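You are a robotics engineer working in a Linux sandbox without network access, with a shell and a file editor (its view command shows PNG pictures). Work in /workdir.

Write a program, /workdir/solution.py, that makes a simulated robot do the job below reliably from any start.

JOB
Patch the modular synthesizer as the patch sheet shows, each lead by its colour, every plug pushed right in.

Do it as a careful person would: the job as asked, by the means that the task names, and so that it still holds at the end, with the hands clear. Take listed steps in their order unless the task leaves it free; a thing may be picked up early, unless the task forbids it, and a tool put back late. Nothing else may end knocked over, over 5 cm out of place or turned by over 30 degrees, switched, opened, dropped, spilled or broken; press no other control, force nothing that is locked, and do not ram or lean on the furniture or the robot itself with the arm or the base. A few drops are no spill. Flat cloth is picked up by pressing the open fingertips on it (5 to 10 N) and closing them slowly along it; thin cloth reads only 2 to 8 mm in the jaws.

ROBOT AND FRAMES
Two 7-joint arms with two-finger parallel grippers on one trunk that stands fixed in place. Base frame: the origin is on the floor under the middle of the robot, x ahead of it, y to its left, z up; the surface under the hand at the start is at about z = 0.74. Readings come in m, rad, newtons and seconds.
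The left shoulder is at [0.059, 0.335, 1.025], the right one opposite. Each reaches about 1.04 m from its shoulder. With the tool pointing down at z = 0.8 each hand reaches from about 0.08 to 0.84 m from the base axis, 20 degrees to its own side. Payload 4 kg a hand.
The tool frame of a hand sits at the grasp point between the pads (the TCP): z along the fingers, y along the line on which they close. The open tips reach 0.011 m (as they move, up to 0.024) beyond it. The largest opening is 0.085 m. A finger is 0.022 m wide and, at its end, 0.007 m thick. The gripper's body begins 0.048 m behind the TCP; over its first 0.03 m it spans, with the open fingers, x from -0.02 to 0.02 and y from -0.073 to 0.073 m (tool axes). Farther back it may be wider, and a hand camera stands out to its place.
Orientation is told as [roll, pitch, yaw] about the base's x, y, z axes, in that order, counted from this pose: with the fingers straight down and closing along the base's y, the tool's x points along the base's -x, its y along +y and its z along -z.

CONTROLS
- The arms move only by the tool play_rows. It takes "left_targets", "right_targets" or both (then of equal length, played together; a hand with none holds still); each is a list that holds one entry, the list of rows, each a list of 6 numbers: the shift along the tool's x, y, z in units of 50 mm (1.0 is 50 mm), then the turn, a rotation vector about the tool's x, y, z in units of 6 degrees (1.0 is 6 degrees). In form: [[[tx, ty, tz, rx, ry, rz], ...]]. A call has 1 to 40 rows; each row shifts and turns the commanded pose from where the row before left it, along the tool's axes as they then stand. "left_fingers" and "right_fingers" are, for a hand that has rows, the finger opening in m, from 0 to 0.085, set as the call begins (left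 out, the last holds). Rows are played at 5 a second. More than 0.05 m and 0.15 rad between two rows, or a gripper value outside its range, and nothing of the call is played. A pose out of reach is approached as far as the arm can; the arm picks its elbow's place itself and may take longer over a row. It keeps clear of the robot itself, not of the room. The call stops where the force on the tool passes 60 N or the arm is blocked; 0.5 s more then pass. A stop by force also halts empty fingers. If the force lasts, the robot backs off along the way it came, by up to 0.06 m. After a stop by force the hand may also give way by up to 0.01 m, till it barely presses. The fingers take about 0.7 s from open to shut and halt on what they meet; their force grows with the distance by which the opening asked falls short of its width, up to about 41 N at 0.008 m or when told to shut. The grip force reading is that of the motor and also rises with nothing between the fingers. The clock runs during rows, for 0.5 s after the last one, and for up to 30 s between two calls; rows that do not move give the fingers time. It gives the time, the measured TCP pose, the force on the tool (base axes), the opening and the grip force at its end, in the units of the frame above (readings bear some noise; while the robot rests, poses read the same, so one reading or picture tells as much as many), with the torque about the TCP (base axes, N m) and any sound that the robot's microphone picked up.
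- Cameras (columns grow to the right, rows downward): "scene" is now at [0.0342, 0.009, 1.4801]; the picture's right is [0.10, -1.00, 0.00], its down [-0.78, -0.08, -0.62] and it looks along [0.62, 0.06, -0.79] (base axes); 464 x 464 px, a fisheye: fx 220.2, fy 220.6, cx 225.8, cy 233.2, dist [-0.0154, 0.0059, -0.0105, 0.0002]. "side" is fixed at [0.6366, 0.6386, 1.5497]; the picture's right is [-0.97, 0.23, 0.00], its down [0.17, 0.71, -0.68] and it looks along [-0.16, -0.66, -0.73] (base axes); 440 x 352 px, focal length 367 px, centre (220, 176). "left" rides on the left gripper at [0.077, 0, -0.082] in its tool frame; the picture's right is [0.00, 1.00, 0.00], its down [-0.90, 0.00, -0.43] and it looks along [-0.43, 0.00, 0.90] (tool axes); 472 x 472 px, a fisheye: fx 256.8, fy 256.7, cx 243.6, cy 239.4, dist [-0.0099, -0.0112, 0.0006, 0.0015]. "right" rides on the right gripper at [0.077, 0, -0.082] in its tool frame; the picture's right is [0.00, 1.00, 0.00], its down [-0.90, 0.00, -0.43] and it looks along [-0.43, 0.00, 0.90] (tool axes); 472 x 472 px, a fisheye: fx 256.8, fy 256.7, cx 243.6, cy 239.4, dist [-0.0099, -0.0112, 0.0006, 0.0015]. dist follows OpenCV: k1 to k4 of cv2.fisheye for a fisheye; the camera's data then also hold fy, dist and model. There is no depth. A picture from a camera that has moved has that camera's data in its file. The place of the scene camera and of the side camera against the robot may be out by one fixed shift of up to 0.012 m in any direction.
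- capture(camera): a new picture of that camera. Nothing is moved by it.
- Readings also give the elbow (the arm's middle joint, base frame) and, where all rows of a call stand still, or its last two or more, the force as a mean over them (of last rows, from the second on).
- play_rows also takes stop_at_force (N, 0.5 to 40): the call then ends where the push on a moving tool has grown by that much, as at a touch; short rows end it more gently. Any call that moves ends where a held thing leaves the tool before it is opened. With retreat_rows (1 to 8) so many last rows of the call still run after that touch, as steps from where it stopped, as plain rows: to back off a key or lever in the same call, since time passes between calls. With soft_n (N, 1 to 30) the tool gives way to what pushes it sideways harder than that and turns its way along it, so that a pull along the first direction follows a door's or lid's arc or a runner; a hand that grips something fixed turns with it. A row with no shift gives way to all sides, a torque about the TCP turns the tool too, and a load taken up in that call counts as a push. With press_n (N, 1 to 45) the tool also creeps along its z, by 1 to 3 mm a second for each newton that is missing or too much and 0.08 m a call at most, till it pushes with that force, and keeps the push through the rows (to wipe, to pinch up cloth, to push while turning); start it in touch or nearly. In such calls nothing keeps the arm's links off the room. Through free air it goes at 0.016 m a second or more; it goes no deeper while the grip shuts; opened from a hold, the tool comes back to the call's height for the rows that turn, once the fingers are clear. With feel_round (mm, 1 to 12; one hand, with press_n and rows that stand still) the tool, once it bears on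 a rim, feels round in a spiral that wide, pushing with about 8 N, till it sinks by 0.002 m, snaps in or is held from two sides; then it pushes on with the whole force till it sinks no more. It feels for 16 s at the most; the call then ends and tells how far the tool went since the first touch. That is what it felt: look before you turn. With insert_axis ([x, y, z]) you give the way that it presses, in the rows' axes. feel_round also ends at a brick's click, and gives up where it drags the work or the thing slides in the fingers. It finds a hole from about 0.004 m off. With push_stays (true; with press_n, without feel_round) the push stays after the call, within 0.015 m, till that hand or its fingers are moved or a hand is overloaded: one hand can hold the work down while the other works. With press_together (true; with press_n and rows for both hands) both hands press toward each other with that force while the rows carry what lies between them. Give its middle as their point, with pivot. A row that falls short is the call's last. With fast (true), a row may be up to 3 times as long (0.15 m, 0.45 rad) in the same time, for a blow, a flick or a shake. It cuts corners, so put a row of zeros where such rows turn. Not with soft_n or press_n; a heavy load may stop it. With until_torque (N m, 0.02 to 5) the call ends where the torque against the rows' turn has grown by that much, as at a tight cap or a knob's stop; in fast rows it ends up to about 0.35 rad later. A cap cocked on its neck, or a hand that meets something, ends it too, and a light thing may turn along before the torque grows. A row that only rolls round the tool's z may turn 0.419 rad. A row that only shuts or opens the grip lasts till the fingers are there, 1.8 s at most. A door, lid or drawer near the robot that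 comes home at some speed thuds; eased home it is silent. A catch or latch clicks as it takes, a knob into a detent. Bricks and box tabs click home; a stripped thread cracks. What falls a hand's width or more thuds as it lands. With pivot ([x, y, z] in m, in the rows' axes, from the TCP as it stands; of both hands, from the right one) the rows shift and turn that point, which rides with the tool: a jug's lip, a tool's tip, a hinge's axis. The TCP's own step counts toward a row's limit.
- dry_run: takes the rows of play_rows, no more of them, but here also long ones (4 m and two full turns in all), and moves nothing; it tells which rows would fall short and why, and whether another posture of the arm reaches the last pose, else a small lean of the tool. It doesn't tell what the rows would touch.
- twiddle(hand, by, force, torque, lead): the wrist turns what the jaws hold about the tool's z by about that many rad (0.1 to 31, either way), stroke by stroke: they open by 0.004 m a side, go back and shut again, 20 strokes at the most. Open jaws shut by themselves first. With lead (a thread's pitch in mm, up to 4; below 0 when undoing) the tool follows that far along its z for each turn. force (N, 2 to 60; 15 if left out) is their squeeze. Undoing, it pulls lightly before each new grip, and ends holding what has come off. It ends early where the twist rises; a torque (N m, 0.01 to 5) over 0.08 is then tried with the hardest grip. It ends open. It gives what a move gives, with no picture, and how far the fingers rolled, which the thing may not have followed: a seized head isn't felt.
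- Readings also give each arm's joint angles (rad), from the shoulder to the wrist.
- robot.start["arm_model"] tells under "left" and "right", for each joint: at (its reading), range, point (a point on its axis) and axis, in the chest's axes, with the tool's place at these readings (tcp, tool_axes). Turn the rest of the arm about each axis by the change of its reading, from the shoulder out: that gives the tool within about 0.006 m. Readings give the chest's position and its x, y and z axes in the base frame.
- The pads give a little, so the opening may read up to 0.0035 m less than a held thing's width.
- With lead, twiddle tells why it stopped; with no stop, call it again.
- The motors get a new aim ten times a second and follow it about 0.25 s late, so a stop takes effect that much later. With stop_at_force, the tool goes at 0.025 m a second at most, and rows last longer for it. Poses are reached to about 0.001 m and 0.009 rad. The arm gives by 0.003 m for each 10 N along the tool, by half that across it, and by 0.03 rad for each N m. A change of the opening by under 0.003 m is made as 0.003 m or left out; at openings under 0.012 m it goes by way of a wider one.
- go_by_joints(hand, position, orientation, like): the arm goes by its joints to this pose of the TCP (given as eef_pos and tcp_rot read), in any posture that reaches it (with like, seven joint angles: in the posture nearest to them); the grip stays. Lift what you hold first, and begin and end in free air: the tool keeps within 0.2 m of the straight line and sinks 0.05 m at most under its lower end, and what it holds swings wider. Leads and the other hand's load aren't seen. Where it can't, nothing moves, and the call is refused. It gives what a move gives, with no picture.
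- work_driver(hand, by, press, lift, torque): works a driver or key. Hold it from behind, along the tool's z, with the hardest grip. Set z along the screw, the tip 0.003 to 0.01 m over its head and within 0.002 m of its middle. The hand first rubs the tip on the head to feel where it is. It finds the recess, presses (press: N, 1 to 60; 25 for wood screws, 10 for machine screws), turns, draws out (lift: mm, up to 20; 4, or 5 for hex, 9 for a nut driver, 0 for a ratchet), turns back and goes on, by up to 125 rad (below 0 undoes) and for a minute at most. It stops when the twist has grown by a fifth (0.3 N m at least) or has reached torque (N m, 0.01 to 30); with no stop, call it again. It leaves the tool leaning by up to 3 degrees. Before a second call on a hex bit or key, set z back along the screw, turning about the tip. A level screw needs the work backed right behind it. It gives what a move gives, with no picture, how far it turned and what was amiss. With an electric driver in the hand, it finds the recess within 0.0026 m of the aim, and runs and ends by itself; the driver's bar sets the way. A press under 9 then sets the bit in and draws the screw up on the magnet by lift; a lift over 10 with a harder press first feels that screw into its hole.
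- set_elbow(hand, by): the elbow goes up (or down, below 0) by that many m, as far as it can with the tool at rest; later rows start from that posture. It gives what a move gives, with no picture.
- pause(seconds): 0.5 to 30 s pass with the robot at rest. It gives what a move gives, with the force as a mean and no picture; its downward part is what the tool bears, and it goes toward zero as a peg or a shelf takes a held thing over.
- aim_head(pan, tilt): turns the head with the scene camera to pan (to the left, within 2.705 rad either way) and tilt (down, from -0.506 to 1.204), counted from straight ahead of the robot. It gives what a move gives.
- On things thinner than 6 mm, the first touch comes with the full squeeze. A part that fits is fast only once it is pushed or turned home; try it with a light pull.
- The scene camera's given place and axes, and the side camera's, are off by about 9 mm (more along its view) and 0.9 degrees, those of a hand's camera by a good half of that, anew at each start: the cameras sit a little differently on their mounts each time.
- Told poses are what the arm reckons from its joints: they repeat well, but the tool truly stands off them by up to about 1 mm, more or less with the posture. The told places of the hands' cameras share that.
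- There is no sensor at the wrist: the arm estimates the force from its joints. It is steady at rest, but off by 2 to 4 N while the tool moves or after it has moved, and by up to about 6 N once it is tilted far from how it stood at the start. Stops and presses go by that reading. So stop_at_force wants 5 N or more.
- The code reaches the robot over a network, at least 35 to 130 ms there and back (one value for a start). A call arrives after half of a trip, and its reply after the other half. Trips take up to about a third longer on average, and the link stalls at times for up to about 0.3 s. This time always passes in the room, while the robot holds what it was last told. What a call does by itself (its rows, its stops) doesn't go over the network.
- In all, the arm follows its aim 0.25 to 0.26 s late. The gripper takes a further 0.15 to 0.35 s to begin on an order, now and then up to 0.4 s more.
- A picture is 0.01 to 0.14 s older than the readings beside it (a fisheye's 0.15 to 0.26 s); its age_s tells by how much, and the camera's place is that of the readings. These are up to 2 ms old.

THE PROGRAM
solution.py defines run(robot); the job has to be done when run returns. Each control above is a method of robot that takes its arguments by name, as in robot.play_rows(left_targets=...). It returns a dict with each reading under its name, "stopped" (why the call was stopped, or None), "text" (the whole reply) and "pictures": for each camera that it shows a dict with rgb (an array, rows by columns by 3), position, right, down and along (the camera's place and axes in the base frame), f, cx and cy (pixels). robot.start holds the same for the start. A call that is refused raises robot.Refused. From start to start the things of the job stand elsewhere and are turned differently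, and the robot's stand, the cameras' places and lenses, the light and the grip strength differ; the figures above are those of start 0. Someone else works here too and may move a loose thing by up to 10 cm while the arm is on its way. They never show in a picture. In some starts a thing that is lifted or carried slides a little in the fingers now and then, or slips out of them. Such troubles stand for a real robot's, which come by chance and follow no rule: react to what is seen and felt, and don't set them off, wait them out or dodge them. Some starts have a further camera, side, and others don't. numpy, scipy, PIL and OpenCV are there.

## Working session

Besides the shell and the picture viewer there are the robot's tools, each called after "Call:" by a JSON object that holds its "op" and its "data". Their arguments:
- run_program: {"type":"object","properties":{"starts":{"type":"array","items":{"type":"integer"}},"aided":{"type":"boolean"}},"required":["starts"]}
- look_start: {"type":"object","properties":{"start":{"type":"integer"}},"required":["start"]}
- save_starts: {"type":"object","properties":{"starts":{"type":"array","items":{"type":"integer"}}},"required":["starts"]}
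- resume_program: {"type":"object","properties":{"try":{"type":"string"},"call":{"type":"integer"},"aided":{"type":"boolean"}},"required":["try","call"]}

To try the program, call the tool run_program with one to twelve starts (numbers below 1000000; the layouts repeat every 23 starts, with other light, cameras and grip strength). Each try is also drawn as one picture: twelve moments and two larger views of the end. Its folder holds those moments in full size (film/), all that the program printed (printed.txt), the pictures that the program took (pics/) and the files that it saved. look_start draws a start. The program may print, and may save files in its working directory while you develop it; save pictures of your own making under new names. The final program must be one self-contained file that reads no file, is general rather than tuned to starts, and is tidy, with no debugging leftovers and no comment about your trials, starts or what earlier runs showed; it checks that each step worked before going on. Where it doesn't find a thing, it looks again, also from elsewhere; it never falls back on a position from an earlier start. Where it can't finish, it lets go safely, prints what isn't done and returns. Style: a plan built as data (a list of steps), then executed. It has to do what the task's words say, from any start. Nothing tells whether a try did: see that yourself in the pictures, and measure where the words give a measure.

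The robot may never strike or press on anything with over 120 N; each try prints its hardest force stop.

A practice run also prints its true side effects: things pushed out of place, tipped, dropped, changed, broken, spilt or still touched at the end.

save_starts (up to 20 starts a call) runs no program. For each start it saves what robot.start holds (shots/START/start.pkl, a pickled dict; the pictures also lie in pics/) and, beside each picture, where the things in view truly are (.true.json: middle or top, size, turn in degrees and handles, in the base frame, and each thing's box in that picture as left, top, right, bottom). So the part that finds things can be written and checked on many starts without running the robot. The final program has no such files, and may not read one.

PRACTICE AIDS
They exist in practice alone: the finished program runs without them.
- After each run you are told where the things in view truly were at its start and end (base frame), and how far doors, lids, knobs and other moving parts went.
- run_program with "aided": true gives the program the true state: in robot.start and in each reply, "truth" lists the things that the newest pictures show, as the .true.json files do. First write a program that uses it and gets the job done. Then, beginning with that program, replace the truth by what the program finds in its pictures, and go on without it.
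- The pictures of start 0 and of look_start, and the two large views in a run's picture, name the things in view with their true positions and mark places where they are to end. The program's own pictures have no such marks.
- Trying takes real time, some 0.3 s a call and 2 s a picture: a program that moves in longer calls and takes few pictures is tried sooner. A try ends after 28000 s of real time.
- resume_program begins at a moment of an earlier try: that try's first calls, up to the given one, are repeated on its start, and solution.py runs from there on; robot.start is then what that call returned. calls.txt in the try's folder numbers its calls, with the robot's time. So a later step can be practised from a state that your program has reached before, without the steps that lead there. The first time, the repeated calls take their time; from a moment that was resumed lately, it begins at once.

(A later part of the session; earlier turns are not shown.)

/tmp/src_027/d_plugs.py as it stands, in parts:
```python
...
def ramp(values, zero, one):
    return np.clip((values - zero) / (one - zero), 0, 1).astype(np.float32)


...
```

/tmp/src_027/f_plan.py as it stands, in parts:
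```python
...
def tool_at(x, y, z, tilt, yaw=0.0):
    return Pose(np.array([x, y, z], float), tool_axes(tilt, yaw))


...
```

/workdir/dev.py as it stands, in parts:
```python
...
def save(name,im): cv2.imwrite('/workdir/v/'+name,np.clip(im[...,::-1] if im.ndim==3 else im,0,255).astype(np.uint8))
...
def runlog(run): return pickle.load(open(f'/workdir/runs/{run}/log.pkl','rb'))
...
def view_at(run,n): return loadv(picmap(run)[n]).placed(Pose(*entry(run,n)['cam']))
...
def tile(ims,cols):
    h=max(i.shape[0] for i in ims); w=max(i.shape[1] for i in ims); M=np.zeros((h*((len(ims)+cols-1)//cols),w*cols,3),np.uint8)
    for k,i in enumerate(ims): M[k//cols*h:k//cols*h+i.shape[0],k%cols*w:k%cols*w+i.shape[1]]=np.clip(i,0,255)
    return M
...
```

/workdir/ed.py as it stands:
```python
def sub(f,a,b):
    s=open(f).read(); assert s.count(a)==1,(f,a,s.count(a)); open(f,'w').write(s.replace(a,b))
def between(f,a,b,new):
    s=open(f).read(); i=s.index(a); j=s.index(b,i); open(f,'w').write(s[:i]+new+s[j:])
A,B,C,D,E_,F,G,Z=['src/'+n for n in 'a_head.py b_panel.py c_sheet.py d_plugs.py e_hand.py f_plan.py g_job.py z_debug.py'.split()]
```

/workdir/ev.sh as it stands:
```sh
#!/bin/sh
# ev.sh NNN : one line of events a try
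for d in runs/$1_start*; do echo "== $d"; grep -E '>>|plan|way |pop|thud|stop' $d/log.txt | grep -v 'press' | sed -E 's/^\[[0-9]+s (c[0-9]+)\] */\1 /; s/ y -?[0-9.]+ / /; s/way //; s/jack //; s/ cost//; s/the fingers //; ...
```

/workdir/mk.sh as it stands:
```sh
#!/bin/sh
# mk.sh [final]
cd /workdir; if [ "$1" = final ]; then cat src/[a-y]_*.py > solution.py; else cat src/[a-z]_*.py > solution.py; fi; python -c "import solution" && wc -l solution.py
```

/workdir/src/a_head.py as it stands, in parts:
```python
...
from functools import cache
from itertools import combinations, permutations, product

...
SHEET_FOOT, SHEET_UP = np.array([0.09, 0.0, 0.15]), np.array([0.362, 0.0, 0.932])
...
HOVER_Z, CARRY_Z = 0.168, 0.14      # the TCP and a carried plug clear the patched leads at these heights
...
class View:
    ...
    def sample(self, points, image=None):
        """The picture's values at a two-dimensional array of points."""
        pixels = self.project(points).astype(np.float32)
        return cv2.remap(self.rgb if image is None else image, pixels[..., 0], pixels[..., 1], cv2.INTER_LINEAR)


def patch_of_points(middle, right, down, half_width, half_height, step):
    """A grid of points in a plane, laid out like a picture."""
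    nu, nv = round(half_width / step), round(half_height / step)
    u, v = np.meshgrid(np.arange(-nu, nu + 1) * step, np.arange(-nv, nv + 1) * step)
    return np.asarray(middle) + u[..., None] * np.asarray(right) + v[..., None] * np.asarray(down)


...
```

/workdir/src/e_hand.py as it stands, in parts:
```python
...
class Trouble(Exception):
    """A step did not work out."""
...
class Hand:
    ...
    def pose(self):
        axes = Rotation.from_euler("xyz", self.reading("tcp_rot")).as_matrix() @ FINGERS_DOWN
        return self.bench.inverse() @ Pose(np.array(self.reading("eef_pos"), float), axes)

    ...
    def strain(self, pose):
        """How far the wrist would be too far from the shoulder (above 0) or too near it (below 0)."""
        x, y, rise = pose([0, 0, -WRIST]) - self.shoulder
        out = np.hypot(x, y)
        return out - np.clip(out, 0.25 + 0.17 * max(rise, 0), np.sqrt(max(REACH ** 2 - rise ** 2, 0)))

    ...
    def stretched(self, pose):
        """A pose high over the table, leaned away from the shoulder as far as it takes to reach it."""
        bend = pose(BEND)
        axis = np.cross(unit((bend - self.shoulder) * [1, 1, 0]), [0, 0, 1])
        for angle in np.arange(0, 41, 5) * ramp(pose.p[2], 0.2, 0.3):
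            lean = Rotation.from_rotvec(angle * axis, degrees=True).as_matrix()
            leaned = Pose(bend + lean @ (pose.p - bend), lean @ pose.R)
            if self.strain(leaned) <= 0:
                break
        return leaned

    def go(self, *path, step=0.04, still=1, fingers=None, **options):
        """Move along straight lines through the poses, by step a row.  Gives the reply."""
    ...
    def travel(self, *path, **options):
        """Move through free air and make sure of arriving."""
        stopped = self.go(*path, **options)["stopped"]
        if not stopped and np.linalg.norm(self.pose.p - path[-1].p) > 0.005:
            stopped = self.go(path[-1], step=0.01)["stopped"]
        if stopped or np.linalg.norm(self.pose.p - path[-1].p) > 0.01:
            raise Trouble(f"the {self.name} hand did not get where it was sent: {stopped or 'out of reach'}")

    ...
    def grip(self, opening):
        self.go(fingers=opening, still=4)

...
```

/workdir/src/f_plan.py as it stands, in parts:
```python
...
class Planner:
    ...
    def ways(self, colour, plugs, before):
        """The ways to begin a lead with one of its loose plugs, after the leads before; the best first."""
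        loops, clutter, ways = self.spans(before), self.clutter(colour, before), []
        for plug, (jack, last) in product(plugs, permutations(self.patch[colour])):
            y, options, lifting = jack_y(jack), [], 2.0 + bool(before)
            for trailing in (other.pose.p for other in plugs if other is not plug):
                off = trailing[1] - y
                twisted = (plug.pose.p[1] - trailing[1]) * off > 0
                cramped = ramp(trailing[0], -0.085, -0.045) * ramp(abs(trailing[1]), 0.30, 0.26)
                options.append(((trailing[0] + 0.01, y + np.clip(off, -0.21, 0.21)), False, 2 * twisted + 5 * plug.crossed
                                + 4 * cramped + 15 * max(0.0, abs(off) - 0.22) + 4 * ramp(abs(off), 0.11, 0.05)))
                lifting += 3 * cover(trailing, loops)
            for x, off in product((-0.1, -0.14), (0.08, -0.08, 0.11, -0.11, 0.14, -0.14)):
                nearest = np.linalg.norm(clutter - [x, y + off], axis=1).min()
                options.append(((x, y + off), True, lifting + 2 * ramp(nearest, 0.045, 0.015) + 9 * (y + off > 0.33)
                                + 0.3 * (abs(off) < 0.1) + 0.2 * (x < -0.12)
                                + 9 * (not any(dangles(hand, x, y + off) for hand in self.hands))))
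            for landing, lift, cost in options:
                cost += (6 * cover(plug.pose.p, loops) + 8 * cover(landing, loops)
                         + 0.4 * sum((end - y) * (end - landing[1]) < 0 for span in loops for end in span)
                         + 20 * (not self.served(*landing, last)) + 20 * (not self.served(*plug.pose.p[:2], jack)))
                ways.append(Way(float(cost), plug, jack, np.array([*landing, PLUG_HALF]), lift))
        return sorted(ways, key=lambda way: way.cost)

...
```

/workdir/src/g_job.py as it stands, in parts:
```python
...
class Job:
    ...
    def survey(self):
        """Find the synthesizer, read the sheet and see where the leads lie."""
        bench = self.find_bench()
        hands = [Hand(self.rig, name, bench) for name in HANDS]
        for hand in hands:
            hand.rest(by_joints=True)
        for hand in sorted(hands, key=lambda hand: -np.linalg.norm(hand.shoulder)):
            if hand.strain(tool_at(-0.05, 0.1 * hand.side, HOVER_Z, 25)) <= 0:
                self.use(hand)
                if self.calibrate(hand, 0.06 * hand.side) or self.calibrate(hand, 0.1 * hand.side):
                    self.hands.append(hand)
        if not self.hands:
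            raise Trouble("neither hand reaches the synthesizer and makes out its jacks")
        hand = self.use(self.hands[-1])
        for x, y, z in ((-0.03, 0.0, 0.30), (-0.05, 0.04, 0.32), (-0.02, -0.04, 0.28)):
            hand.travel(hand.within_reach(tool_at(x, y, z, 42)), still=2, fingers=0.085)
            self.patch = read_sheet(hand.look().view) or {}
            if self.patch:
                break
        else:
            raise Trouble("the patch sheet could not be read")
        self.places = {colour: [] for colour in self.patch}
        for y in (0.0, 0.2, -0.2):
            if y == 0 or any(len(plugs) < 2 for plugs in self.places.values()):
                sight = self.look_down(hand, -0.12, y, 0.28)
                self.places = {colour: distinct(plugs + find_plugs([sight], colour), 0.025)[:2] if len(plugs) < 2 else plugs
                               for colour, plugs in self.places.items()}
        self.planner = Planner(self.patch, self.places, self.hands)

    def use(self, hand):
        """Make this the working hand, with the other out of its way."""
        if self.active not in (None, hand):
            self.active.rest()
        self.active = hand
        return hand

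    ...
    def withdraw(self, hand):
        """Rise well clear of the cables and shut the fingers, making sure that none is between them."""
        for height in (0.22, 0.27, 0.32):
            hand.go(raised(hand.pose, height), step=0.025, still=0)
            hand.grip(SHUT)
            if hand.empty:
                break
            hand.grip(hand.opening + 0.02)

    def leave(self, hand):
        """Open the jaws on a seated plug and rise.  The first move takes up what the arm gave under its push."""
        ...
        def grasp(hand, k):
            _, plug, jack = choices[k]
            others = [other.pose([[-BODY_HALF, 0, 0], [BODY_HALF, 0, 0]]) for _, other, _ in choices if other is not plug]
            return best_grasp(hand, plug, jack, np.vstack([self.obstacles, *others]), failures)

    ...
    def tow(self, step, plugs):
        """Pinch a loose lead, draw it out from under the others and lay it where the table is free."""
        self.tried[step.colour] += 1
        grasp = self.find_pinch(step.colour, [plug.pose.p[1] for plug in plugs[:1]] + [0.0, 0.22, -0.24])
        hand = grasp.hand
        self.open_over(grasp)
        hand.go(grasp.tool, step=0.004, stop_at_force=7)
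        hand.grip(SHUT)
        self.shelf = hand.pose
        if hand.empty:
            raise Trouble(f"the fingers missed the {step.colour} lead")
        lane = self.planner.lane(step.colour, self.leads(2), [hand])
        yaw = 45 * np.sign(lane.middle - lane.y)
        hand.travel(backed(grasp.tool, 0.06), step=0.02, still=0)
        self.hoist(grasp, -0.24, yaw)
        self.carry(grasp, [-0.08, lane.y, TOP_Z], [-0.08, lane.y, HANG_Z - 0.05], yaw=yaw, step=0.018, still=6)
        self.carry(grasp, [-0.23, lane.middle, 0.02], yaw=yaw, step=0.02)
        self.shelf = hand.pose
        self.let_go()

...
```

```bash
cd /workdir; python - <<'E'
exec(open('ed.py').read())
sub(E_,'''            if self.strain(leaned) <= 0:
                break''','''            if self.strain(leaned) <= 0 and leaned.R[2, 2] > -0.97:
                break''')
sub(E_,'"""A pose high over the table, leaned away from the shoulder as far as it takes to reach it."""','"""A pose high over the table, leaned away from the shoulder as far as it takes to reach it and to spare the wrist."""')
sub(E_,'''        """Move through free air and make sure of arriving."""
        stopped = self.go(*path, **options)["stopped"]
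        if not stopped and np.linalg.norm(self.pose.p - path[-1].p) > 0.005:
            stopped = self.go(path[-1], step=0.01)["stopped"]
        if stopped or np.linalg.norm(self.pose.p - path[-1].p) > 0.01:
''','''        """Move through free air and make sure of arriving.  High over the table it is enough to come near."""
        stopped, slack = self.go(*path, **options)["stopped"], 0.01 + 0.05 * ramp(path[-1].p[2], 0.22, 0.3)
        if not stopped and np.linalg.norm(self.pose.p - path[-1].p) > slack / 2:
            stopped = self.go(path[-1], step=0.01)["stopped"]
        if stopped or np.linalg.norm(self.pose.p - path[-1].p) > slack:
''')
sub(G,'''        self.shelf = hand.pose
        if hand.empty:
            raise Trouble(f"the fingers missed the {step.colour} lead")
''','''        if hand.empty:
            hand.grip(grasp.opening)
            raise Trouble(f"the fingers missed the {step.colour} lead")
        self.shelf = hand.pose
''')
sub(G,'''            if hand.strain(tool_at(-0.05, 0.1 * hand.side, HOVER_Z, 25)) <= 0:
                self.use(hand)
''','''            if hand.strain(tool_at(-0.05, 0.1 * hand.side, HOVER_Z, 25)) <= 0:
                self.use(hand).bench = bench
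''')
sub(G,'''                    self.hands.append(hand)
''','''                    self.hands.append(hand)
                    bench = hand.bench
''')
sub(F,'lifting + 2 * ramp(nearest, 0.045, 0.015)','lifting + 3 * ramp(nearest, 0.05, 0.015)')
sub(Z,">1500",">2200")
sub(A,'from itertools import combinations, permutations, product','from itertools import permutations, product')
E
grep -n combinations src/*.py; ./mk.sh; cat t13.py | head -40; time python t13.py 2>&1 | cut -c1-230
```

```text
1560 solution.py
from dev import *
import time
H=pickle.load(open('homes.pkl','rb'))
patch={'red':[0,2],'yellow':[1,8],'blue':[4,6],'green':[7,10],'orange':[9,11],'white':[12,13]}
for s,h in H.items():
    b=Pose(*h['bench']); hands=[Hand(None,n,b) for n in HANDS]
    hands=[x for x in hands if x.strain(tool_at(-0.05,0.1*x.side,HOVER_Z,25))<=0]
    places={c:[Plug(plug_pose(q,a),.8) for q in p] for c,(p,a) in h['leads'].items()}
    t=time.time(); P=Planner(patch,places,hands); plan=P.plan([],[]); done=[]; out=[]; tot=0
    for st in plan:
        if st.action=='begin':
            w=P.ways(st.colour,places[st.colour],done)[0]; l=P.lane(st.colour,done,hands); tot+=min(w.cost,l.cost)
            out.append(f"{st.colour[0].upper()}>{1000*l.y:.0f}:{l.cost:.1f}" if l.cost<w.cost else f"{st.colour[0]}{w.jack}{'^%d'%(1000*w.landing[1]) if w.lift else ''}:{w.cost:.1f}")
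        elif st.action=='finish': done.append(st.colour)
    print(s,''.join(x.name[0] for x in hands),f'{tot:.1f}',' '.join(out),f'{time.time()-t:.1f}s')
0 lr 11.5 r0:0.0 b6^-80:3.0 G>-140:4.0 y1:0.4 o11:0.1 W>-280:4.0 3.2s
1 lr 10.5 b6:0.6 w13:0.0 g7:4.0 y1:0.0 R>280:4.6 o11:1.3 2.8s
2 lr 13.0 b6:0.0 o9:0.0 g7:2.5 y8:1.9 R>280:4.6 W>-280:4.0 3.5s
3 lr 11.2 g7:1.6 b6:1.0 y1:0.0 R>280:4.6 o11:0.0 W>-280:4.0 2.6s
4 r 10.4 r0:1.3 b4:0.0 y1:0.4 o11:0.0 G>-220:4.7 W>-260:4.1 2.7s
5 lr 7.0 b6:0.0 w12:0.0 g7:1.6 y1:0.0 R>280:4.6 o11:0.8 2.6s
6 l 9.1 g7:0.0 r0:3.6 b6:1.1 y1:0.4 o11:0.0 W>-280:4.0 2.6s
7 lr 7.5 b6:0.0 w12:0.8 g7:0.8 R>240:4.1 y1:0.4 o11:1.4 3.0s
8 lr 8.9 r0:0.0 b6:0.0 w12:0.0 y1:1.6 o11:1.5 G>-280:5.9 2.8s
9 lr 9.9 r2:0.0 b6:0.9 y1:0.4 o11:0.0 G>-220:4.7 W>-280:4.0 2.8s
10 lr 8.1 b6:0.8 w13:0.0 g7:1.3 y1:0.0 R>280:4.6 o11:1.3 2.9s
11 lr 11.0 b6:0.0 w12^-39:3.0 g7:2.6 y1:0.0 R>280:4.6 o11:0.8 2.8s
12 lr 11.9 w13:0.5 g7:0.1 y8:0.9 B>280:5.0 R>280:4.6 o11:0.8 3.3s
13 lr 13.7 g7:0.0 b6^140:3.0 y1:2.1 R>280:4.6 o11:0.0 W>-280:4.0 3.3s
14 lr 10.2 b6:0.5 w13:0.6 g7:1.8 y8:1.5 R>280:4.6 o11:1.1 3.1s
15 lr 15.8 w13:0.0 g7:2.0 B>180:4.1 y1:0.0 R>280:4.6 O>-300:5.1 3.1s
16 lr 14.4 w13:0.8 g7:0.0 y1^290:3.0 B>280:5.0 R>280:4.6 o11:1.0 3.2s
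17 lr 11.8 r2^39:2.0 b6:1.8 w13:0.7 y1:0.4 G>-280:5.5 o11:1.5 2.8s
18 lr 13.7 g7^140:2.0 b6^140:3.0 y1:0.1 R>280:4.6 o11:0.0 W>-280:4.0 2.9s
19 lr 9.0 r0:0.1 b6:0.0 y1:0.4 G>-180:4.5 o11:0.0 W>-280:4.0 3.1s
20 lr 10.8 r2^260:2.0 b6:0.3 G>-140:4.0 y1:0.4 o11:0.0 W>-280:4.0 2.7s
21 l 8.3 b6:0.0 w12:1.7 g7:1.2 y1:0.0 R>280:4.6 o11:0.8 2.7s
22 lr 11.1 r0:0.0 b4^9:3.5 w12:0.0 y1:0.5 o11:1.2 G>-280:5.9 2.6s
real	1m7.455s
user	1m7.364s
sys	0m0.063s
```

Call:
{"op": "run_program", "data": {"starts": [24,25,26,28,29,30,31,32], "aided": true}}

```text
start 24: the program ran to its end; ended at 714 s after 363 calls; force stops 0; side effects: none; picture: runs/030_start24/film.png
truly, at the start (base frame, m): yellow patch lead middle [0.496, 0.359, 0.743]; yellow patch plug middle [0.606, 0.339, 0.746], turned -114.0 degrees; yellow patch plug middle [0.584, 0.29, 0.746], turned -114.0 degrees; green patch lead middle [0.53, 0.166, 0.744]; green patch plug middle [0.626, 0.223, 0.746], turned -74.0 degrees; green patch plug middle [0.638, 0.174, 0.746], turned -73.0 degrees; red patch lead middle [0.533, 0.094, 0.744]; red patch plug middle [0.638, 0.126, 0.746], turned -85.0 degrees; red patch plug middle [0.642, 0.073, 0.746], turned -87.0 degrees; white patch lead middle [0.518, -0.094, 0.743]; white patch plug middle [0.604, -0.023, 0.746], turned -65.0 degrees; white patch plug middle [0.627, -0.072, 0.746], turned -65.0 degrees; blue patch lead middle [0.497, -0.178, 0.743]; blue patch plug middle [0.598, -0.133, 0.746], turned -80.0 degrees; blue patch plug middle [0.608, -0.186, 0.746], turned -80.0 degrees; orange patch lead middle [0.555, -0.322, 0.743]
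truly, at the end (base frame, m): yellow patch lead middle [0.616, 0.095, 0.827]; yellow patch plug middle [0.69, -0.009, 0.848], turned -91.0 degrees; yellow patch plug middle [0.689, 0.2, 0.848], turned -90.0 degrees; green patch lead middle [0.605, -0.026, 0.806]; green patch plug middle [0.69, -0.07, 0.848], turned -90.0 degrees; green patch plug middle [0.69, 0.021, 0.848], turned -91.0 degrees; red patch lead middle [0.616, 0.189, 0.802]; red patch plug middle [0.69, 0.17, 0.848], turned -86.0 degrees; red patch plug middle [0.69, 0.23, 0.848], turned 90.0 degrees; white patch lead middle [0.592, -0.147, 0.82]; white patch plug middle [0.69, -0.16, 0.848], turned -108.0 degrees; white patch plug middle [0.69, -0.13, 0.848], turned -90.0 degrees; blue patch lead middle [0.602, 0.079, 0.809]; blue patch plug middle [0.69, 0.05, 0.848], turned -90.0 degrees; blue patch plug middle [0.69, 0.11, 0.848], turned -90.0 degrees; orange patch lead middle [0.595, -0.066, 0.818]
seated 12 real 1508

start 25: the program ran to its end; ended at 815 s after 405 calls; force stops 0; side effects: none; picture: runs/030_start25/film.png
truly, at the start (base frame, m): yellow patch lead middle [0.409, 0.328, 0.741]; yellow patch plug middle [0.517, 0.353, 0.746], turned -91.0 degrees; yellow patch plug middle [0.517, 0.299, 0.746], turned -91.0 degrees; green patch lead middle [0.544, 0.329, 0.743]; green patch plug middle [0.654, 0.359, 0.746], turned -117.0 degrees; green patch plug middle [0.629, 0.311, 0.746], turned -117.0 degrees; red patch lead middle [0.534, 0.204, 0.743]; red patch plug middle [0.645, 0.209, 0.746], turned -101.0 degrees; red patch plug middle [0.634, 0.156, 0.746], turned -101.0 degrees; white patch lead middle [0.522, 0.005, 0.744]; white patch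 plug middle [0.61, 0.075, 0.746], turned -65.0 degrees; white patch plug middle [0.629, 0.025, 0.746], turned -66.0 degrees; blue patch lead middle [0.457, -0.065, 0.745]; blue patch plug middle [0.544, 0.002, 0.747], turned -67.0 degrees; blue patch plug middle [0.57, -0.053, 0.746], turned -71.0 degrees; orange patch lead middle [0.538, -0.05, 0.743]
truly, at the end (base frame, m): yellow patch lead middle [0.609, 0.191, 0.813]; yellow patch plug middle [0.69, 0.3, 0.848], turned -81.0 degrees; yellow patch plug middle [0.69, 0.09, 0.848], turned -90.0 degrees; green patch lead middle [0.613, 0.041, 0.804]; green patch plug middle [0.69, 0.12, 0.848], turned -90.0 degrees; green patch plug middle [0.69, 0.03, 0.848], turned -90.0 degrees; red patch lead middle [0.617, 0.259, 0.835]; red patch plug middle [0.69, 0.33, 0.848], turned -90.0 degrees; red patch plug middle [0.69, 0.27, 0.848], turned 28.0 degrees; white patch lead middle [0.601, -0.043, 0.807]; white patch plug middle [0.69, -0.06, 0.848], turned -90.0 degrees; white patch plug middle [0.69, -0.03, 0.848], turned -90.0 degrees; blue patch lead middle [0.595, 0.183, 0.807]; blue patch plug middle [0.69, 0.21, 0.848], turned -90.0 degrees; blue patch plug middle [0.69, 0.15, 0.848], turned -90.0 degrees; orange patch lead middle [0.606, 0.057, 0.817]
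seated 12 real 1789

start 26: the program ran to its end; ended at 731 s after 391 calls; force stops 0; side effects: none; picture: runs/030_start26/film.png
truly, at the start (base frame, m): yellow patch lead middle [0.469, 0.332, 0.743]; yellow patch plug middle [0.575, 0.361, 0.746], turned -87.0 degrees; yellow patch plug middle [0.579, 0.307, 0.746], turned -88.0 degrees; green patch lead middle [0.479, 0.243, 0.743]; green patch plug middle [0.59, 0.244, 0.746], turned -101.0 degrees; green patch plug middle [0.577, 0.193, 0.746], turned -105.0 degrees; red patch lead middle [0.445, 0.085, 0.743]; red patch plug middle [0.545, 0.135, 0.746], turned -78.0 degrees; red patch plug middle [0.557, 0.082, 0.746], turned -78.0 degrees; white patch lead middle [0.479, 0.0, 0.743]; white patch plug middle [0.582, 0.039, 0.746], turned -83.0 degrees; white patch plug middle [0.588, -0.015, 0.746], turned -83.0 degrees; blue patch lead middle [0.419, -0.087, 0.743]; blue patch plug middle [0.53, -0.08, 0.746], turned -101.0 degrees; blue patch plug middle [0.52, -0.133, 0.746], turned -101.0 degrees; orange patch lead middle [0.543, -0.289, 0.743]
truly, at the end (base frame, m): yellow patch lead middle [0.567, 0.145, 0.83]; yellow patch plug middle [0.64, 0.04, 0.848], turned -90.0 degrees; yellow patch plug middle [0.64, 0.25, 0.848], turned -90.0 degrees; green patch lead middle [0.569, 0.013, 0.803]; green patch plug middle [0.64, 0.07, 0.848], turned -90.0 degrees; green patch plug middle [0.64, -0.02, 0.848], turned -138.0 degrees; red patch lead middle [0.568, 0.205, 0.843]; red patch plug middle [0.64, 0.28, 0.848], turned -77.0 degrees; red patch plug middle [0.64, 0.22, 0.848], turned 86.0 degrees; white patch lead middle [0.545, -0.1, 0.814]; white patch plug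 middle [0.64, -0.11, 0.848], turned 90.0 degrees; white patch plug middle [0.64, -0.08, 0.848], turned 90.0 degrees; blue patch lead middle [0.546, 0.127, 0.817]; blue patch plug middle [0.64, 0.1, 0.848], turned -90.0 degrees; blue patch plug middle [0.64, 0.16, 0.848], turned -90.0 degrees; orange patch lead middle [0.546, -0.017, 0.815]
seated 12 real 1626

start 28: the program ran to its end; ended at 608 s after 348 calls; force stops 0; side effects: none; picture: runs/030_start28/film.png
truly, at the start (base frame, m): yellow patch lead middle [0.465, 0.355, 0.743]; yellow patch plug middle [0.562, 0.41, 0.746], turned -75.0 degrees; yellow patch plug middle [0.577, 0.357, 0.746], turned -75.0 degrees; green patch lead middle [0.409, 0.237, 0.743]; green patch plug middle [0.517, 0.265, 0.746], turned -90.0 degrees; green patch plug middle [0.517, 0.211, 0.746], turned -90.0 degrees; red patch lead middle [0.458, 0.099, 0.743]; red patch plug middle [0.561, 0.138, 0.746], turned -82.0 degrees; red patch plug middle [0.569, 0.085, 0.746], turned -82.0 degrees; white patch lead middle [0.453, 0.019, 0.743]; white patch plug middle [0.563, 0.035, 0.746], turned -97.0 degrees; white patch plug middle [0.557, -0.019, 0.746], turned -97.0 degrees; blue patch lead middle [0.407, -0.064, 0.743]; blue patch plug middle [0.518, -0.064, 0.746], turned -104.0 degrees; blue patch plug middle [0.505, -0.116, 0.746], turned -104.0 degrees; orange patch lead middle [0.431, -0.24, 0.743]
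truly, at the end (base frame, m): yellow patch lead middle [0.566, 0.144, 0.832]; yellow patch plug middle [0.64, 0.04, 0.848], turned -92.0 degrees; yellow patch plug middle [0.64, 0.25, 0.848], turned -89.0 degrees; green patch lead middle [0.552, 0.025, 0.816]; green patch plug middle [0.64, -0.02, 0.848], turned -89.0 degrees; green patch plug middle [0.64, 0.07, 0.848], turned -91.0 degrees; red patch lead middle [0.548, 0.252, 0.805]; red patch plug middle [0.64, 0.28, 0.848], turned -90.0 degrees; red patch plug middle [0.64, 0.22, 0.848], turned -90.0 degrees; white patch lead middle [0.542, -0.094, 0.82]; white patch plug middle [0.64, -0.11, 0.848], turned -90.0 degrees; white patch plug middle [0.64, -0.08, 0.848], turned -91.0 degrees; blue patch lead middle [0.547, 0.13, 0.814]; blue patch plug middle [0.64, 0.1, 0.848], turned -90.0 degrees; blue patch plug middle [0.64, 0.16, 0.848], turned -90.0 degrees; orange patch lead middle [0.544, -0.016, 0.82]
seated 12 real 1371

start 29: the program ran to its end; ended at 735 s after 401 calls; force stops 0; side effects: none; picture: runs/030_start29/film.png
truly, at the start (base frame, m): yellow patch lead middle [0.403, 0.804, 0.743]; yellow patch plug middle [0.511, 0.779, 0.746], turned -117.0 degrees; yellow patch plug middle [0.487, 0.731, 0.746], turned -117.0 degrees; green patch lead middle [0.429, 0.637, 0.743]; green patch plug middle [0.539, 0.655, 0.746], turned -95.0 degrees; green patch plug middle [0.534, 0.602, 0.746], turned -95.0 degrees; red patch lead middle [0.473, 0.534, 0.744]; red patch plug middle [0.58, 0.557, 0.746], turned -90.0 degrees; red patch plug middle [0.583, 0.505, 0.746], turned -92.0 degrees; white patch lead middle [0.502, 0.467, 0.743]; white patch plug middle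 [0.609, 0.439, 0.746], turned -119.0 degrees; white patch plug middle [0.583, 0.391, 0.746], turned -119.0 degrees; blue patch lead middle [0.455, 0.311, 0.743]; blue patch plug middle [0.565, 0.302, 0.746], turned -109.0 degrees; blue patch plug middle [0.548, 0.251, 0.746], turned -109.0 degrees; orange patch lead middle [0.61, 0.201, 0.743]
truly, at the end (base frame, m): yellow patch lead middle [0.567, 0.543, 0.828]; yellow patch plug middle [0.64, 0.44, 0.848], turned -90.0 degrees; yellow patch plug middle [0.64, 0.65, 0.848], turned -90.0 degrees; green patch lead middle [0.555, 0.427, 0.811]; green patch plug middle [0.64, 0.38, 0.848], turned -91.0 degrees; green patch plug middle [0.64, 0.47, 0.848], turned -90.0 degrees; red patch lead middle [0.547, 0.653, 0.806]; red patch plug middle [0.64, 0.68, 0.848], turned -90.0 degrees; red patch plug middle [0.64, 0.62, 0.848], turned -90.0 degrees; white patch lead middle [0.541, 0.294, 0.821]; white patch plug middle [0.64, 0.32, 0.848], turned -90.0 degrees; white patch plug middle [0.64, 0.29, 0.848], turned 12.0 degrees; blue patch lead middle [0.564, 0.508, 0.802]; blue patch plug middle [0.64, 0.56, 0.848], turned -90.0 degrees; blue patch plug middle [0.64, 0.5, 0.848], turned 8.0 degrees; orange patch lead middle [0.56, 0.391, 0.805]
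seated 12 real 1639

start 30: the program ran to its end; ended at 777 s after 395 calls; force stops 0; side effects: none; picture: runs/030_start30/film.png
truly, at the start (base frame, m): yellow patch lead middle [0.453, 0.34, 0.744]; yellow patch plug middle [0.548, 0.398, 0.746], turned -70.0 degrees; yellow patch plug middle [0.564, 0.347, 0.746], turned -72.0 degrees; green patch lead middle [0.5, 0.276, 0.743]; green patch plug middle [0.609, 0.262, 0.746], turned -112.0 degrees; green patch plug middle [0.59, 0.212, 0.746], turned -112.0 degrees; red patch lead middle [0.488, 0.099, 0.743]; red patch plug middle [0.594, 0.133, 0.746], turned -86.0 degrees; red patch plug middle [0.597, 0.079, 0.746], turned -86.0 degrees; white patch lead middle [0.538, -0.007, 0.743]; white patch plug middle [0.64, 0.023, 0.746], turned -80.0 degrees; white patch plug middle [0.65, -0.03, 0.746], turned -80.0 degrees; blue patch lead middle [0.434, -0.045, 0.742]; blue patch plug middle [0.545, -0.057, 0.746], turned -110.0 degrees; blue patch plug middle [0.526, -0.107, 0.746], turned -110.0 degrees; orange patch lead middle [0.493, -0.259, 0.743]
truly, at the end (base frame, m): yellow patch lead middle [0.617, 0.145, 0.825]; yellow patch plug middle [0.69, 0.041, 0.848], turned -91.0 degrees; yellow patch plug middle [0.69, 0.25, 0.848], turned -90.0 degrees; green patch lead middle [0.598, 0.024, 0.805]; green patch plug middle [0.69, 0.071, 0.848], turned -91.0 degrees; green patch plug middle [0.69, -0.02, 0.848], turned -89.0 degrees; red patch lead middle [0.607, 0.232, 0.81]; red patch plug middle [0.69, 0.22, 0.848], turned -90.0 degrees; red patch plug middle [0.69, 0.28, 0.848], turned -90.0 degrees; white patch lead middle [0.592, -0.08, 0.818]; white patch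 plug middle [0.69, -0.08, 0.848], turned -90.0 degrees; white patch plug middle [0.69, -0.11, 0.848], turned -90.0 degrees; blue patch lead middle [0.6, 0.13, 0.808]; blue patch plug middle [0.69, 0.1, 0.848], turned -90.0 degrees; blue patch plug middle [0.69, 0.16, 0.848], turned 94.0 degrees; orange patch lead middle [0.595, -0.015, 0.819]
seated 12 real 1687

start 31: the program ran to its end; ended at 677 s after 360 calls; force stops 0; side effects: none; picture: runs/030_start31/film.png
truly, at the start (base frame, m): yellow patch lead middle [0.439, 0.335, 0.743]; yellow patch plug middle [0.55, 0.334, 0.746], turned -104.0 degrees; yellow patch plug middle [0.536, 0.282, 0.746], turned -104.0 degrees; green patch lead middle [0.503, 0.177, 0.743]; green patch plug middle [0.611, 0.201, 0.746], turned -92.0 degrees; green patch plug middle [0.609, 0.147, 0.746], turned -92.0 degrees; red patch lead middle [0.471, 0.075, 0.743]; red patch plug middle [0.582, 0.087, 0.746], turned -98.0 degrees; red patch plug middle [0.574, 0.033, 0.746], turned -98.0 degrees; white patch lead middle [0.487, -0.086, 0.744]; white patch plug middle [0.549, -0.002, 0.746], turned -58.0 degrees; white patch plug middle [0.611, -0.067, 0.746], turned -73.0 degrees; blue patch lead middle [0.49, -0.113, 0.743]; blue patch plug middle [0.601, -0.112, 0.746], turned -100.0 degrees; blue patch plug middle [0.589, -0.162, 0.746], turned -103.0 degrees; orange patch lead middle [0.504, -0.19, 0.743]
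truly, at the end (base frame, m): yellow patch lead middle [0.615, 0.095, 0.831]; yellow patch plug middle [0.69, -0.01, 0.848], turned -91.0 degrees; yellow patch plug middle [0.69, 0.2, 0.848], turned -90.0 degrees; green patch lead middle [0.602, -0.004, 0.839]; green patch plug middle [0.69, -0.07, 0.848], turned -90.0 degrees; green patch plug middle [0.69, 0.02, 0.848], turned 84.0 degrees; red patch lead middle [0.591, 0.202, 0.813]; red patch plug middle [0.69, 0.23, 0.848], turned -90.0 degrees; red patch plug middle [0.69, 0.17, 0.848], turned -90.0 degrees; white patch lead middle [0.602, -0.142, 0.805]; white patch plug middle [0.69, -0.16, 0.848], turned -90.0 degrees; white patch plug middle [0.69, -0.13, 0.848], turned -90.0 degrees; blue patch lead middle [0.6, 0.081, 0.801]; blue patch plug middle [0.69, 0.11, 0.848], turned -90.0 degrees; blue patch plug middle [0.69, 0.05, 0.848], turned -89.0 degrees; orange patch lead middle [0.594, -0.067, 0.808]
seated 12 real 1538

start 32: the program ran to its end; ended at 792 s after 408 calls; force stops 0; side effects: none; picture: runs/030_start32/film.png
truly, at the start (base frame, m): yellow patch lead middle [0.621, 0.286, 0.743]; yellow patch plug middle [0.698, 0.366, 0.746], turned -58.0 degrees; yellow patch plug middle [0.727, 0.32, 0.746], turned -58.0 degrees; green patch lead middle [0.561, 0.179, 0.743]; green patch plug middle [0.663, 0.224, 0.746], turned -81.0 degrees; green patch plug middle [0.671, 0.17, 0.746], turned -81.0 degrees; red patch lead middle [0.498, 0.043, 0.743]; red patch plug middle [0.6, 0.087, 0.746], turned -81.0 degrees; red patch plug middle [0.609, 0.033, 0.746], turned -81.0 degrees; white patch lead middle [0.564, -0.075, 0.743]; white patch plug middle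 [0.664, -0.026, 0.746], turned -78.0 degrees; white patch plug middle [0.675, -0.079, 0.746], turned -78.0 degrees; blue patch lead middle [0.484, -0.224, 0.744]; blue patch plug middle [0.562, -0.142, 0.746], turned -58.0 degrees; blue patch plug middle [0.588, -0.191, 0.746], turned -56.0 degrees; orange patch lead middle [0.564, -0.245, 0.743]
truly, at the end (base frame, m): yellow patch lead middle [0.608, 0.096, 0.828]; yellow patch plug middle [0.69, -0.01, 0.848], turned -90.0 degrees; yellow patch plug middle [0.69, 0.2, 0.848], turned -90.0 degrees; green patch lead middle [0.603, -0.045, 0.834]; green patch plug middle [0.69, 0.02, 0.848], turned 90.0 degrees; green patch plug middle [0.69, -0.07, 0.848], turned 90.0 degrees; red patch lead middle [0.59, 0.202, 0.815]; red patch plug middle [0.69, 0.23, 0.848], turned -90.0 degrees; red patch plug middle [0.69, 0.17, 0.848], turned -90.0 degrees; white patch lead middle [0.593, -0.15, 0.816]; white patch plug middle [0.69, -0.16, 0.848], turned -178.0 degrees; white patch plug middle [0.69, -0.13, 0.848], turned 90.0 degrees; blue patch lead middle [0.598, 0.085, 0.804]; blue patch plug middle [0.69, 0.11, 0.848], turned -90.0 degrees; blue patch plug middle [0.69, 0.05, 0.848], turned -90.0 degrees; orange patch lead middle [0.59, -0.069, 0.814]
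seated 12 real 1714
```

```bash
cd /workdir; cp -r src /tmp/src_030; ./ev.sh 030
```

```text
== runs/030_start24
c27 plan blue white green yellow red orange None;c40 blue 4 lift [-0.14  0.23] 2.6;c90 white 12 direct [-0.0912 -0.0449] 0.3;c138 green 7 lift [-0.1  -0.08] 3.3;c187 yellow 1 direct [-0.0886  0.3202] 0.0;c231 >> tow red;c269 red 0 lift [-0.1   0.32] 6.0;c321 orange 11 direct [-0.0305 -0.33  ] 0.9;c363 >> all leads are patched;
== runs/030_start25
c27 plan blue white green yellow red orange None;c40 blue 6 lift [-0.1   0.14] 2.6;c94 white 12 lift [-0.1  -0.04] 3.0;c148 green 7 lift [-0.1  -0.08] 3.3;c150 {'heard': 'thud'} (-159.1,263.8,493.5) yaw 0.1 pitch -0.1 [-3 -1 -1]  ;c201 yellow 8 direct [-0.1775  0.18  ] 1.9;c245 >> tow red;c283 red 0 lift [-0.1   0.32] 6.0;c326 >> tow orange;c361 orange 11 direct [-0.1489 -0.2704] 2.1;c405 >> all leads are patched;
== runs/030_start26
c27 plan green blue yellow red orange white None;c40 green 7 lift [-0.1   0.14] 2.0;c92 blue 6 direct [-0.124 -0.18 ] 1.0;c141 yellow 1 direct [-0.0704  0.2903] 0.1;c181 >> tow red;c216 red 0 lift [-0.1   0.32] 6.0;c269 orange 11 direct [ 0.0056 -0.33  ] 0.0;c310 >> tow white;c348 white 12 direct [-0.1097 -0.2939] 0.0;c391 >> all leads are patched;
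== runs/030_start28
c27 plan blue white green yellow red orange None;c40 blue 6 direct [-0.1392 -0.18  ] 0.0;c86 white 12 direct [-0.0822 -0.0353] 0.0;c135 green 7 direct [-0.1286  0.1943] 1.5;c180 yellow 1 direct [-0.0836  0.3384] 0.0;c222 >> tow red;c257 red 2 direct [-0.0945  0.2821] 0.4;c304 orange 11 direct [-0.1019 -0.3194] 0.8;c348 >> all leads are patched;
== runs/030_start29
c20 plan green blue yellow red orange white None;c33 green 7 direct [-0.1049  0.1859] 0.0;c81 blue 4 lift [-0.1  0.2] 3.0;c131 yellow 1 direct [-0.1321  0.3103] 0.0;c171 >> tow red;c206 red 2 direct [-0.1031  0.2932] 0.4;c254 orange 11 direct [ 0.0775 -0.2902] 3.0;c271 >> lay anew orange;c277 {'heard': 'pop'} (-48.4,-120.0,108.8) yaw 0.1 pitch -0.0 [ 0 -3 -1]   ;c277 orange 11 lift [-0.1  -0.23] 6.8;c324 >> tow white;c359 white 12 direct [-0.1111 -0.2701] 0.0;c401 >> all leads are patched;
== runs/030_start30
c27 plan blue white green yellow red orange None;c40 blue 6 lift [-0.14  0.11] 3.3;c91 white 13 direct [-0.0555 -0.0478] 2.0;c138 green 7 lift [-0.1  -0.08] 3.5;c177 >> the green plug does not go into its jack;c223 yellow 1 direct [-0.1476  0.3264] 0.0;c265 >> tow red;c300 red 0 lift [-0.1   0.32] 3.9;c352 orange 11 direct [-0.0985 -0.2922] 0.8;c395 >> all leads are patched;
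== runs/030_start31
c27 plan red blue white yellow orange green None;c40 red 0 direct [-0.12    0.0136] 0.0;c86 blue 4 lift [-0.1   0.01] 3.7;c137 white 12 lift [-0.1  -0.04] 3.3;c189 yellow 1 direct [-0.1443  0.3151] 0.8;c235 orange 9 direct [-0.1014 -0.27  ] 2.6;c273 >> tow green;c308 green 10 direct [-0.1528 -0.2689] 7.2;c360 >> all leads are patched;
== runs/030_start32
c27 plan red blue yellow orange green white None;c40 red 0 direct [-0.0855  0.0129] 0.0;c86 blue 4 lift [-0.1   0.01] 3.3;c139 yellow 1 direct [0.0323 0.2973] 2.7;c154 >> lay anew yellow;c160 {'heard': 'pop'} (-48.6,179.9,107.4) yaw -0.3 pitch -0.0 [ 2 -1 -3]   ;c160 yellow 8 lift [-0.1  -0.17] 9.0;c215 orange 9 direct [-0.0189 -0.27  ] 2.7;c259 >> tow green;c294 green 10 direct [-0.0894 -0.3   ] 0.5;c331 >> tow white;c366 white 12 direct [-0.0819 -0.2459] 0.9;c408 >> all leads are patched;
```

View /workdir/runs/030_start25/film.png

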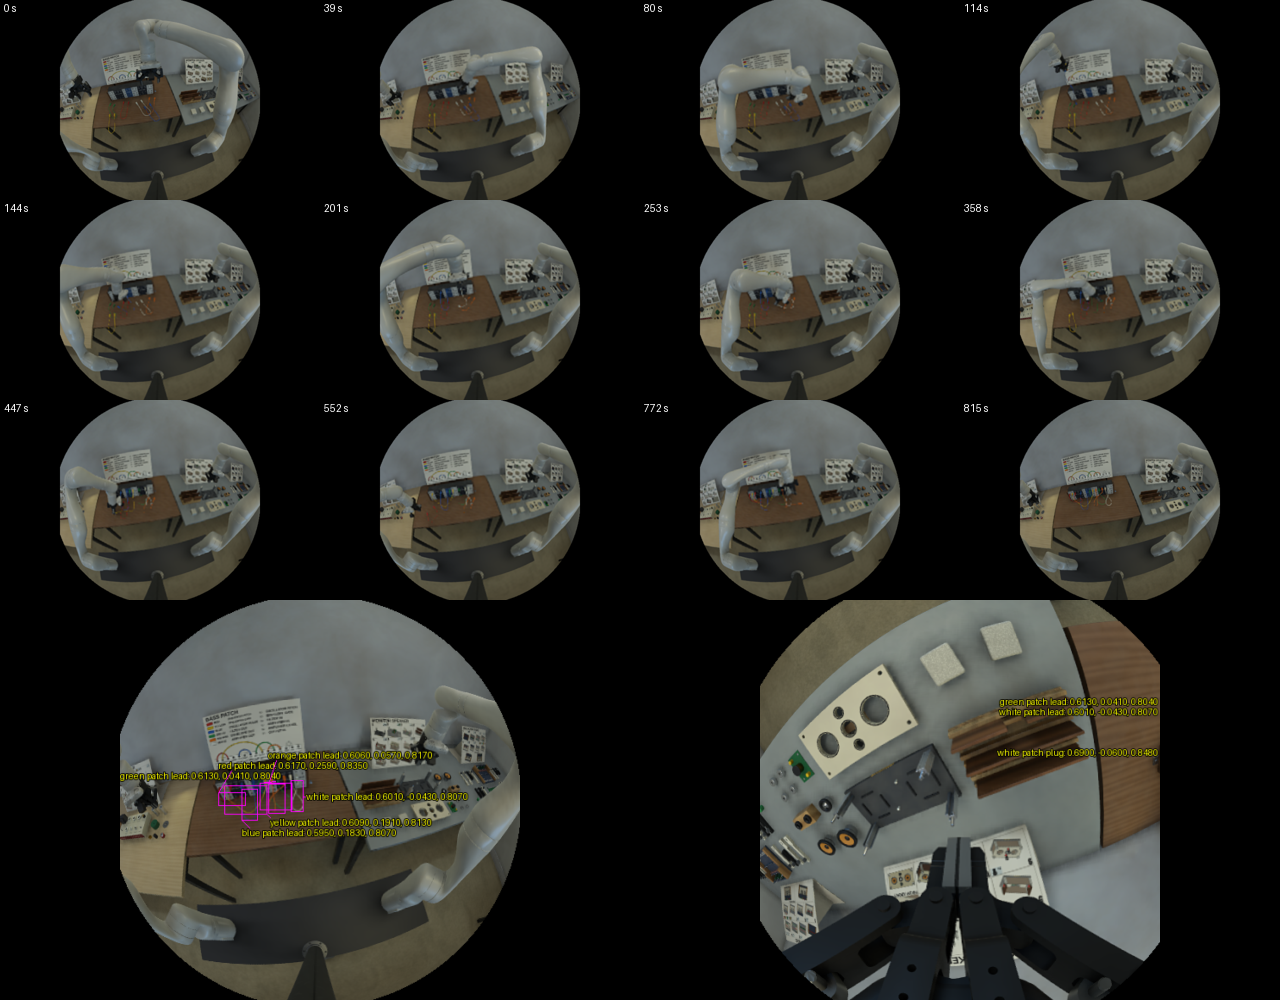

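```bash
cd /workdir; cat > t22.py <<'E'
exec(open('dev.py').read())
ims=[]
for run in ('030_start24','030_start32'):
    n=[e['n'] for e in runlog(run) if e['kind']=='sight'][0]
    v=view_at(run,n)
    flat=v.sample(patch_of_points(SHEET_FOOT+0.15*SHEET_UP,(0,-1,0),-SHEET_UP,0.26,0.16,0.0005))
    ims.append(flat*1.3)
save('s.png',tile(ims,1))
E
python t22.py
```

```text
(no output)
```

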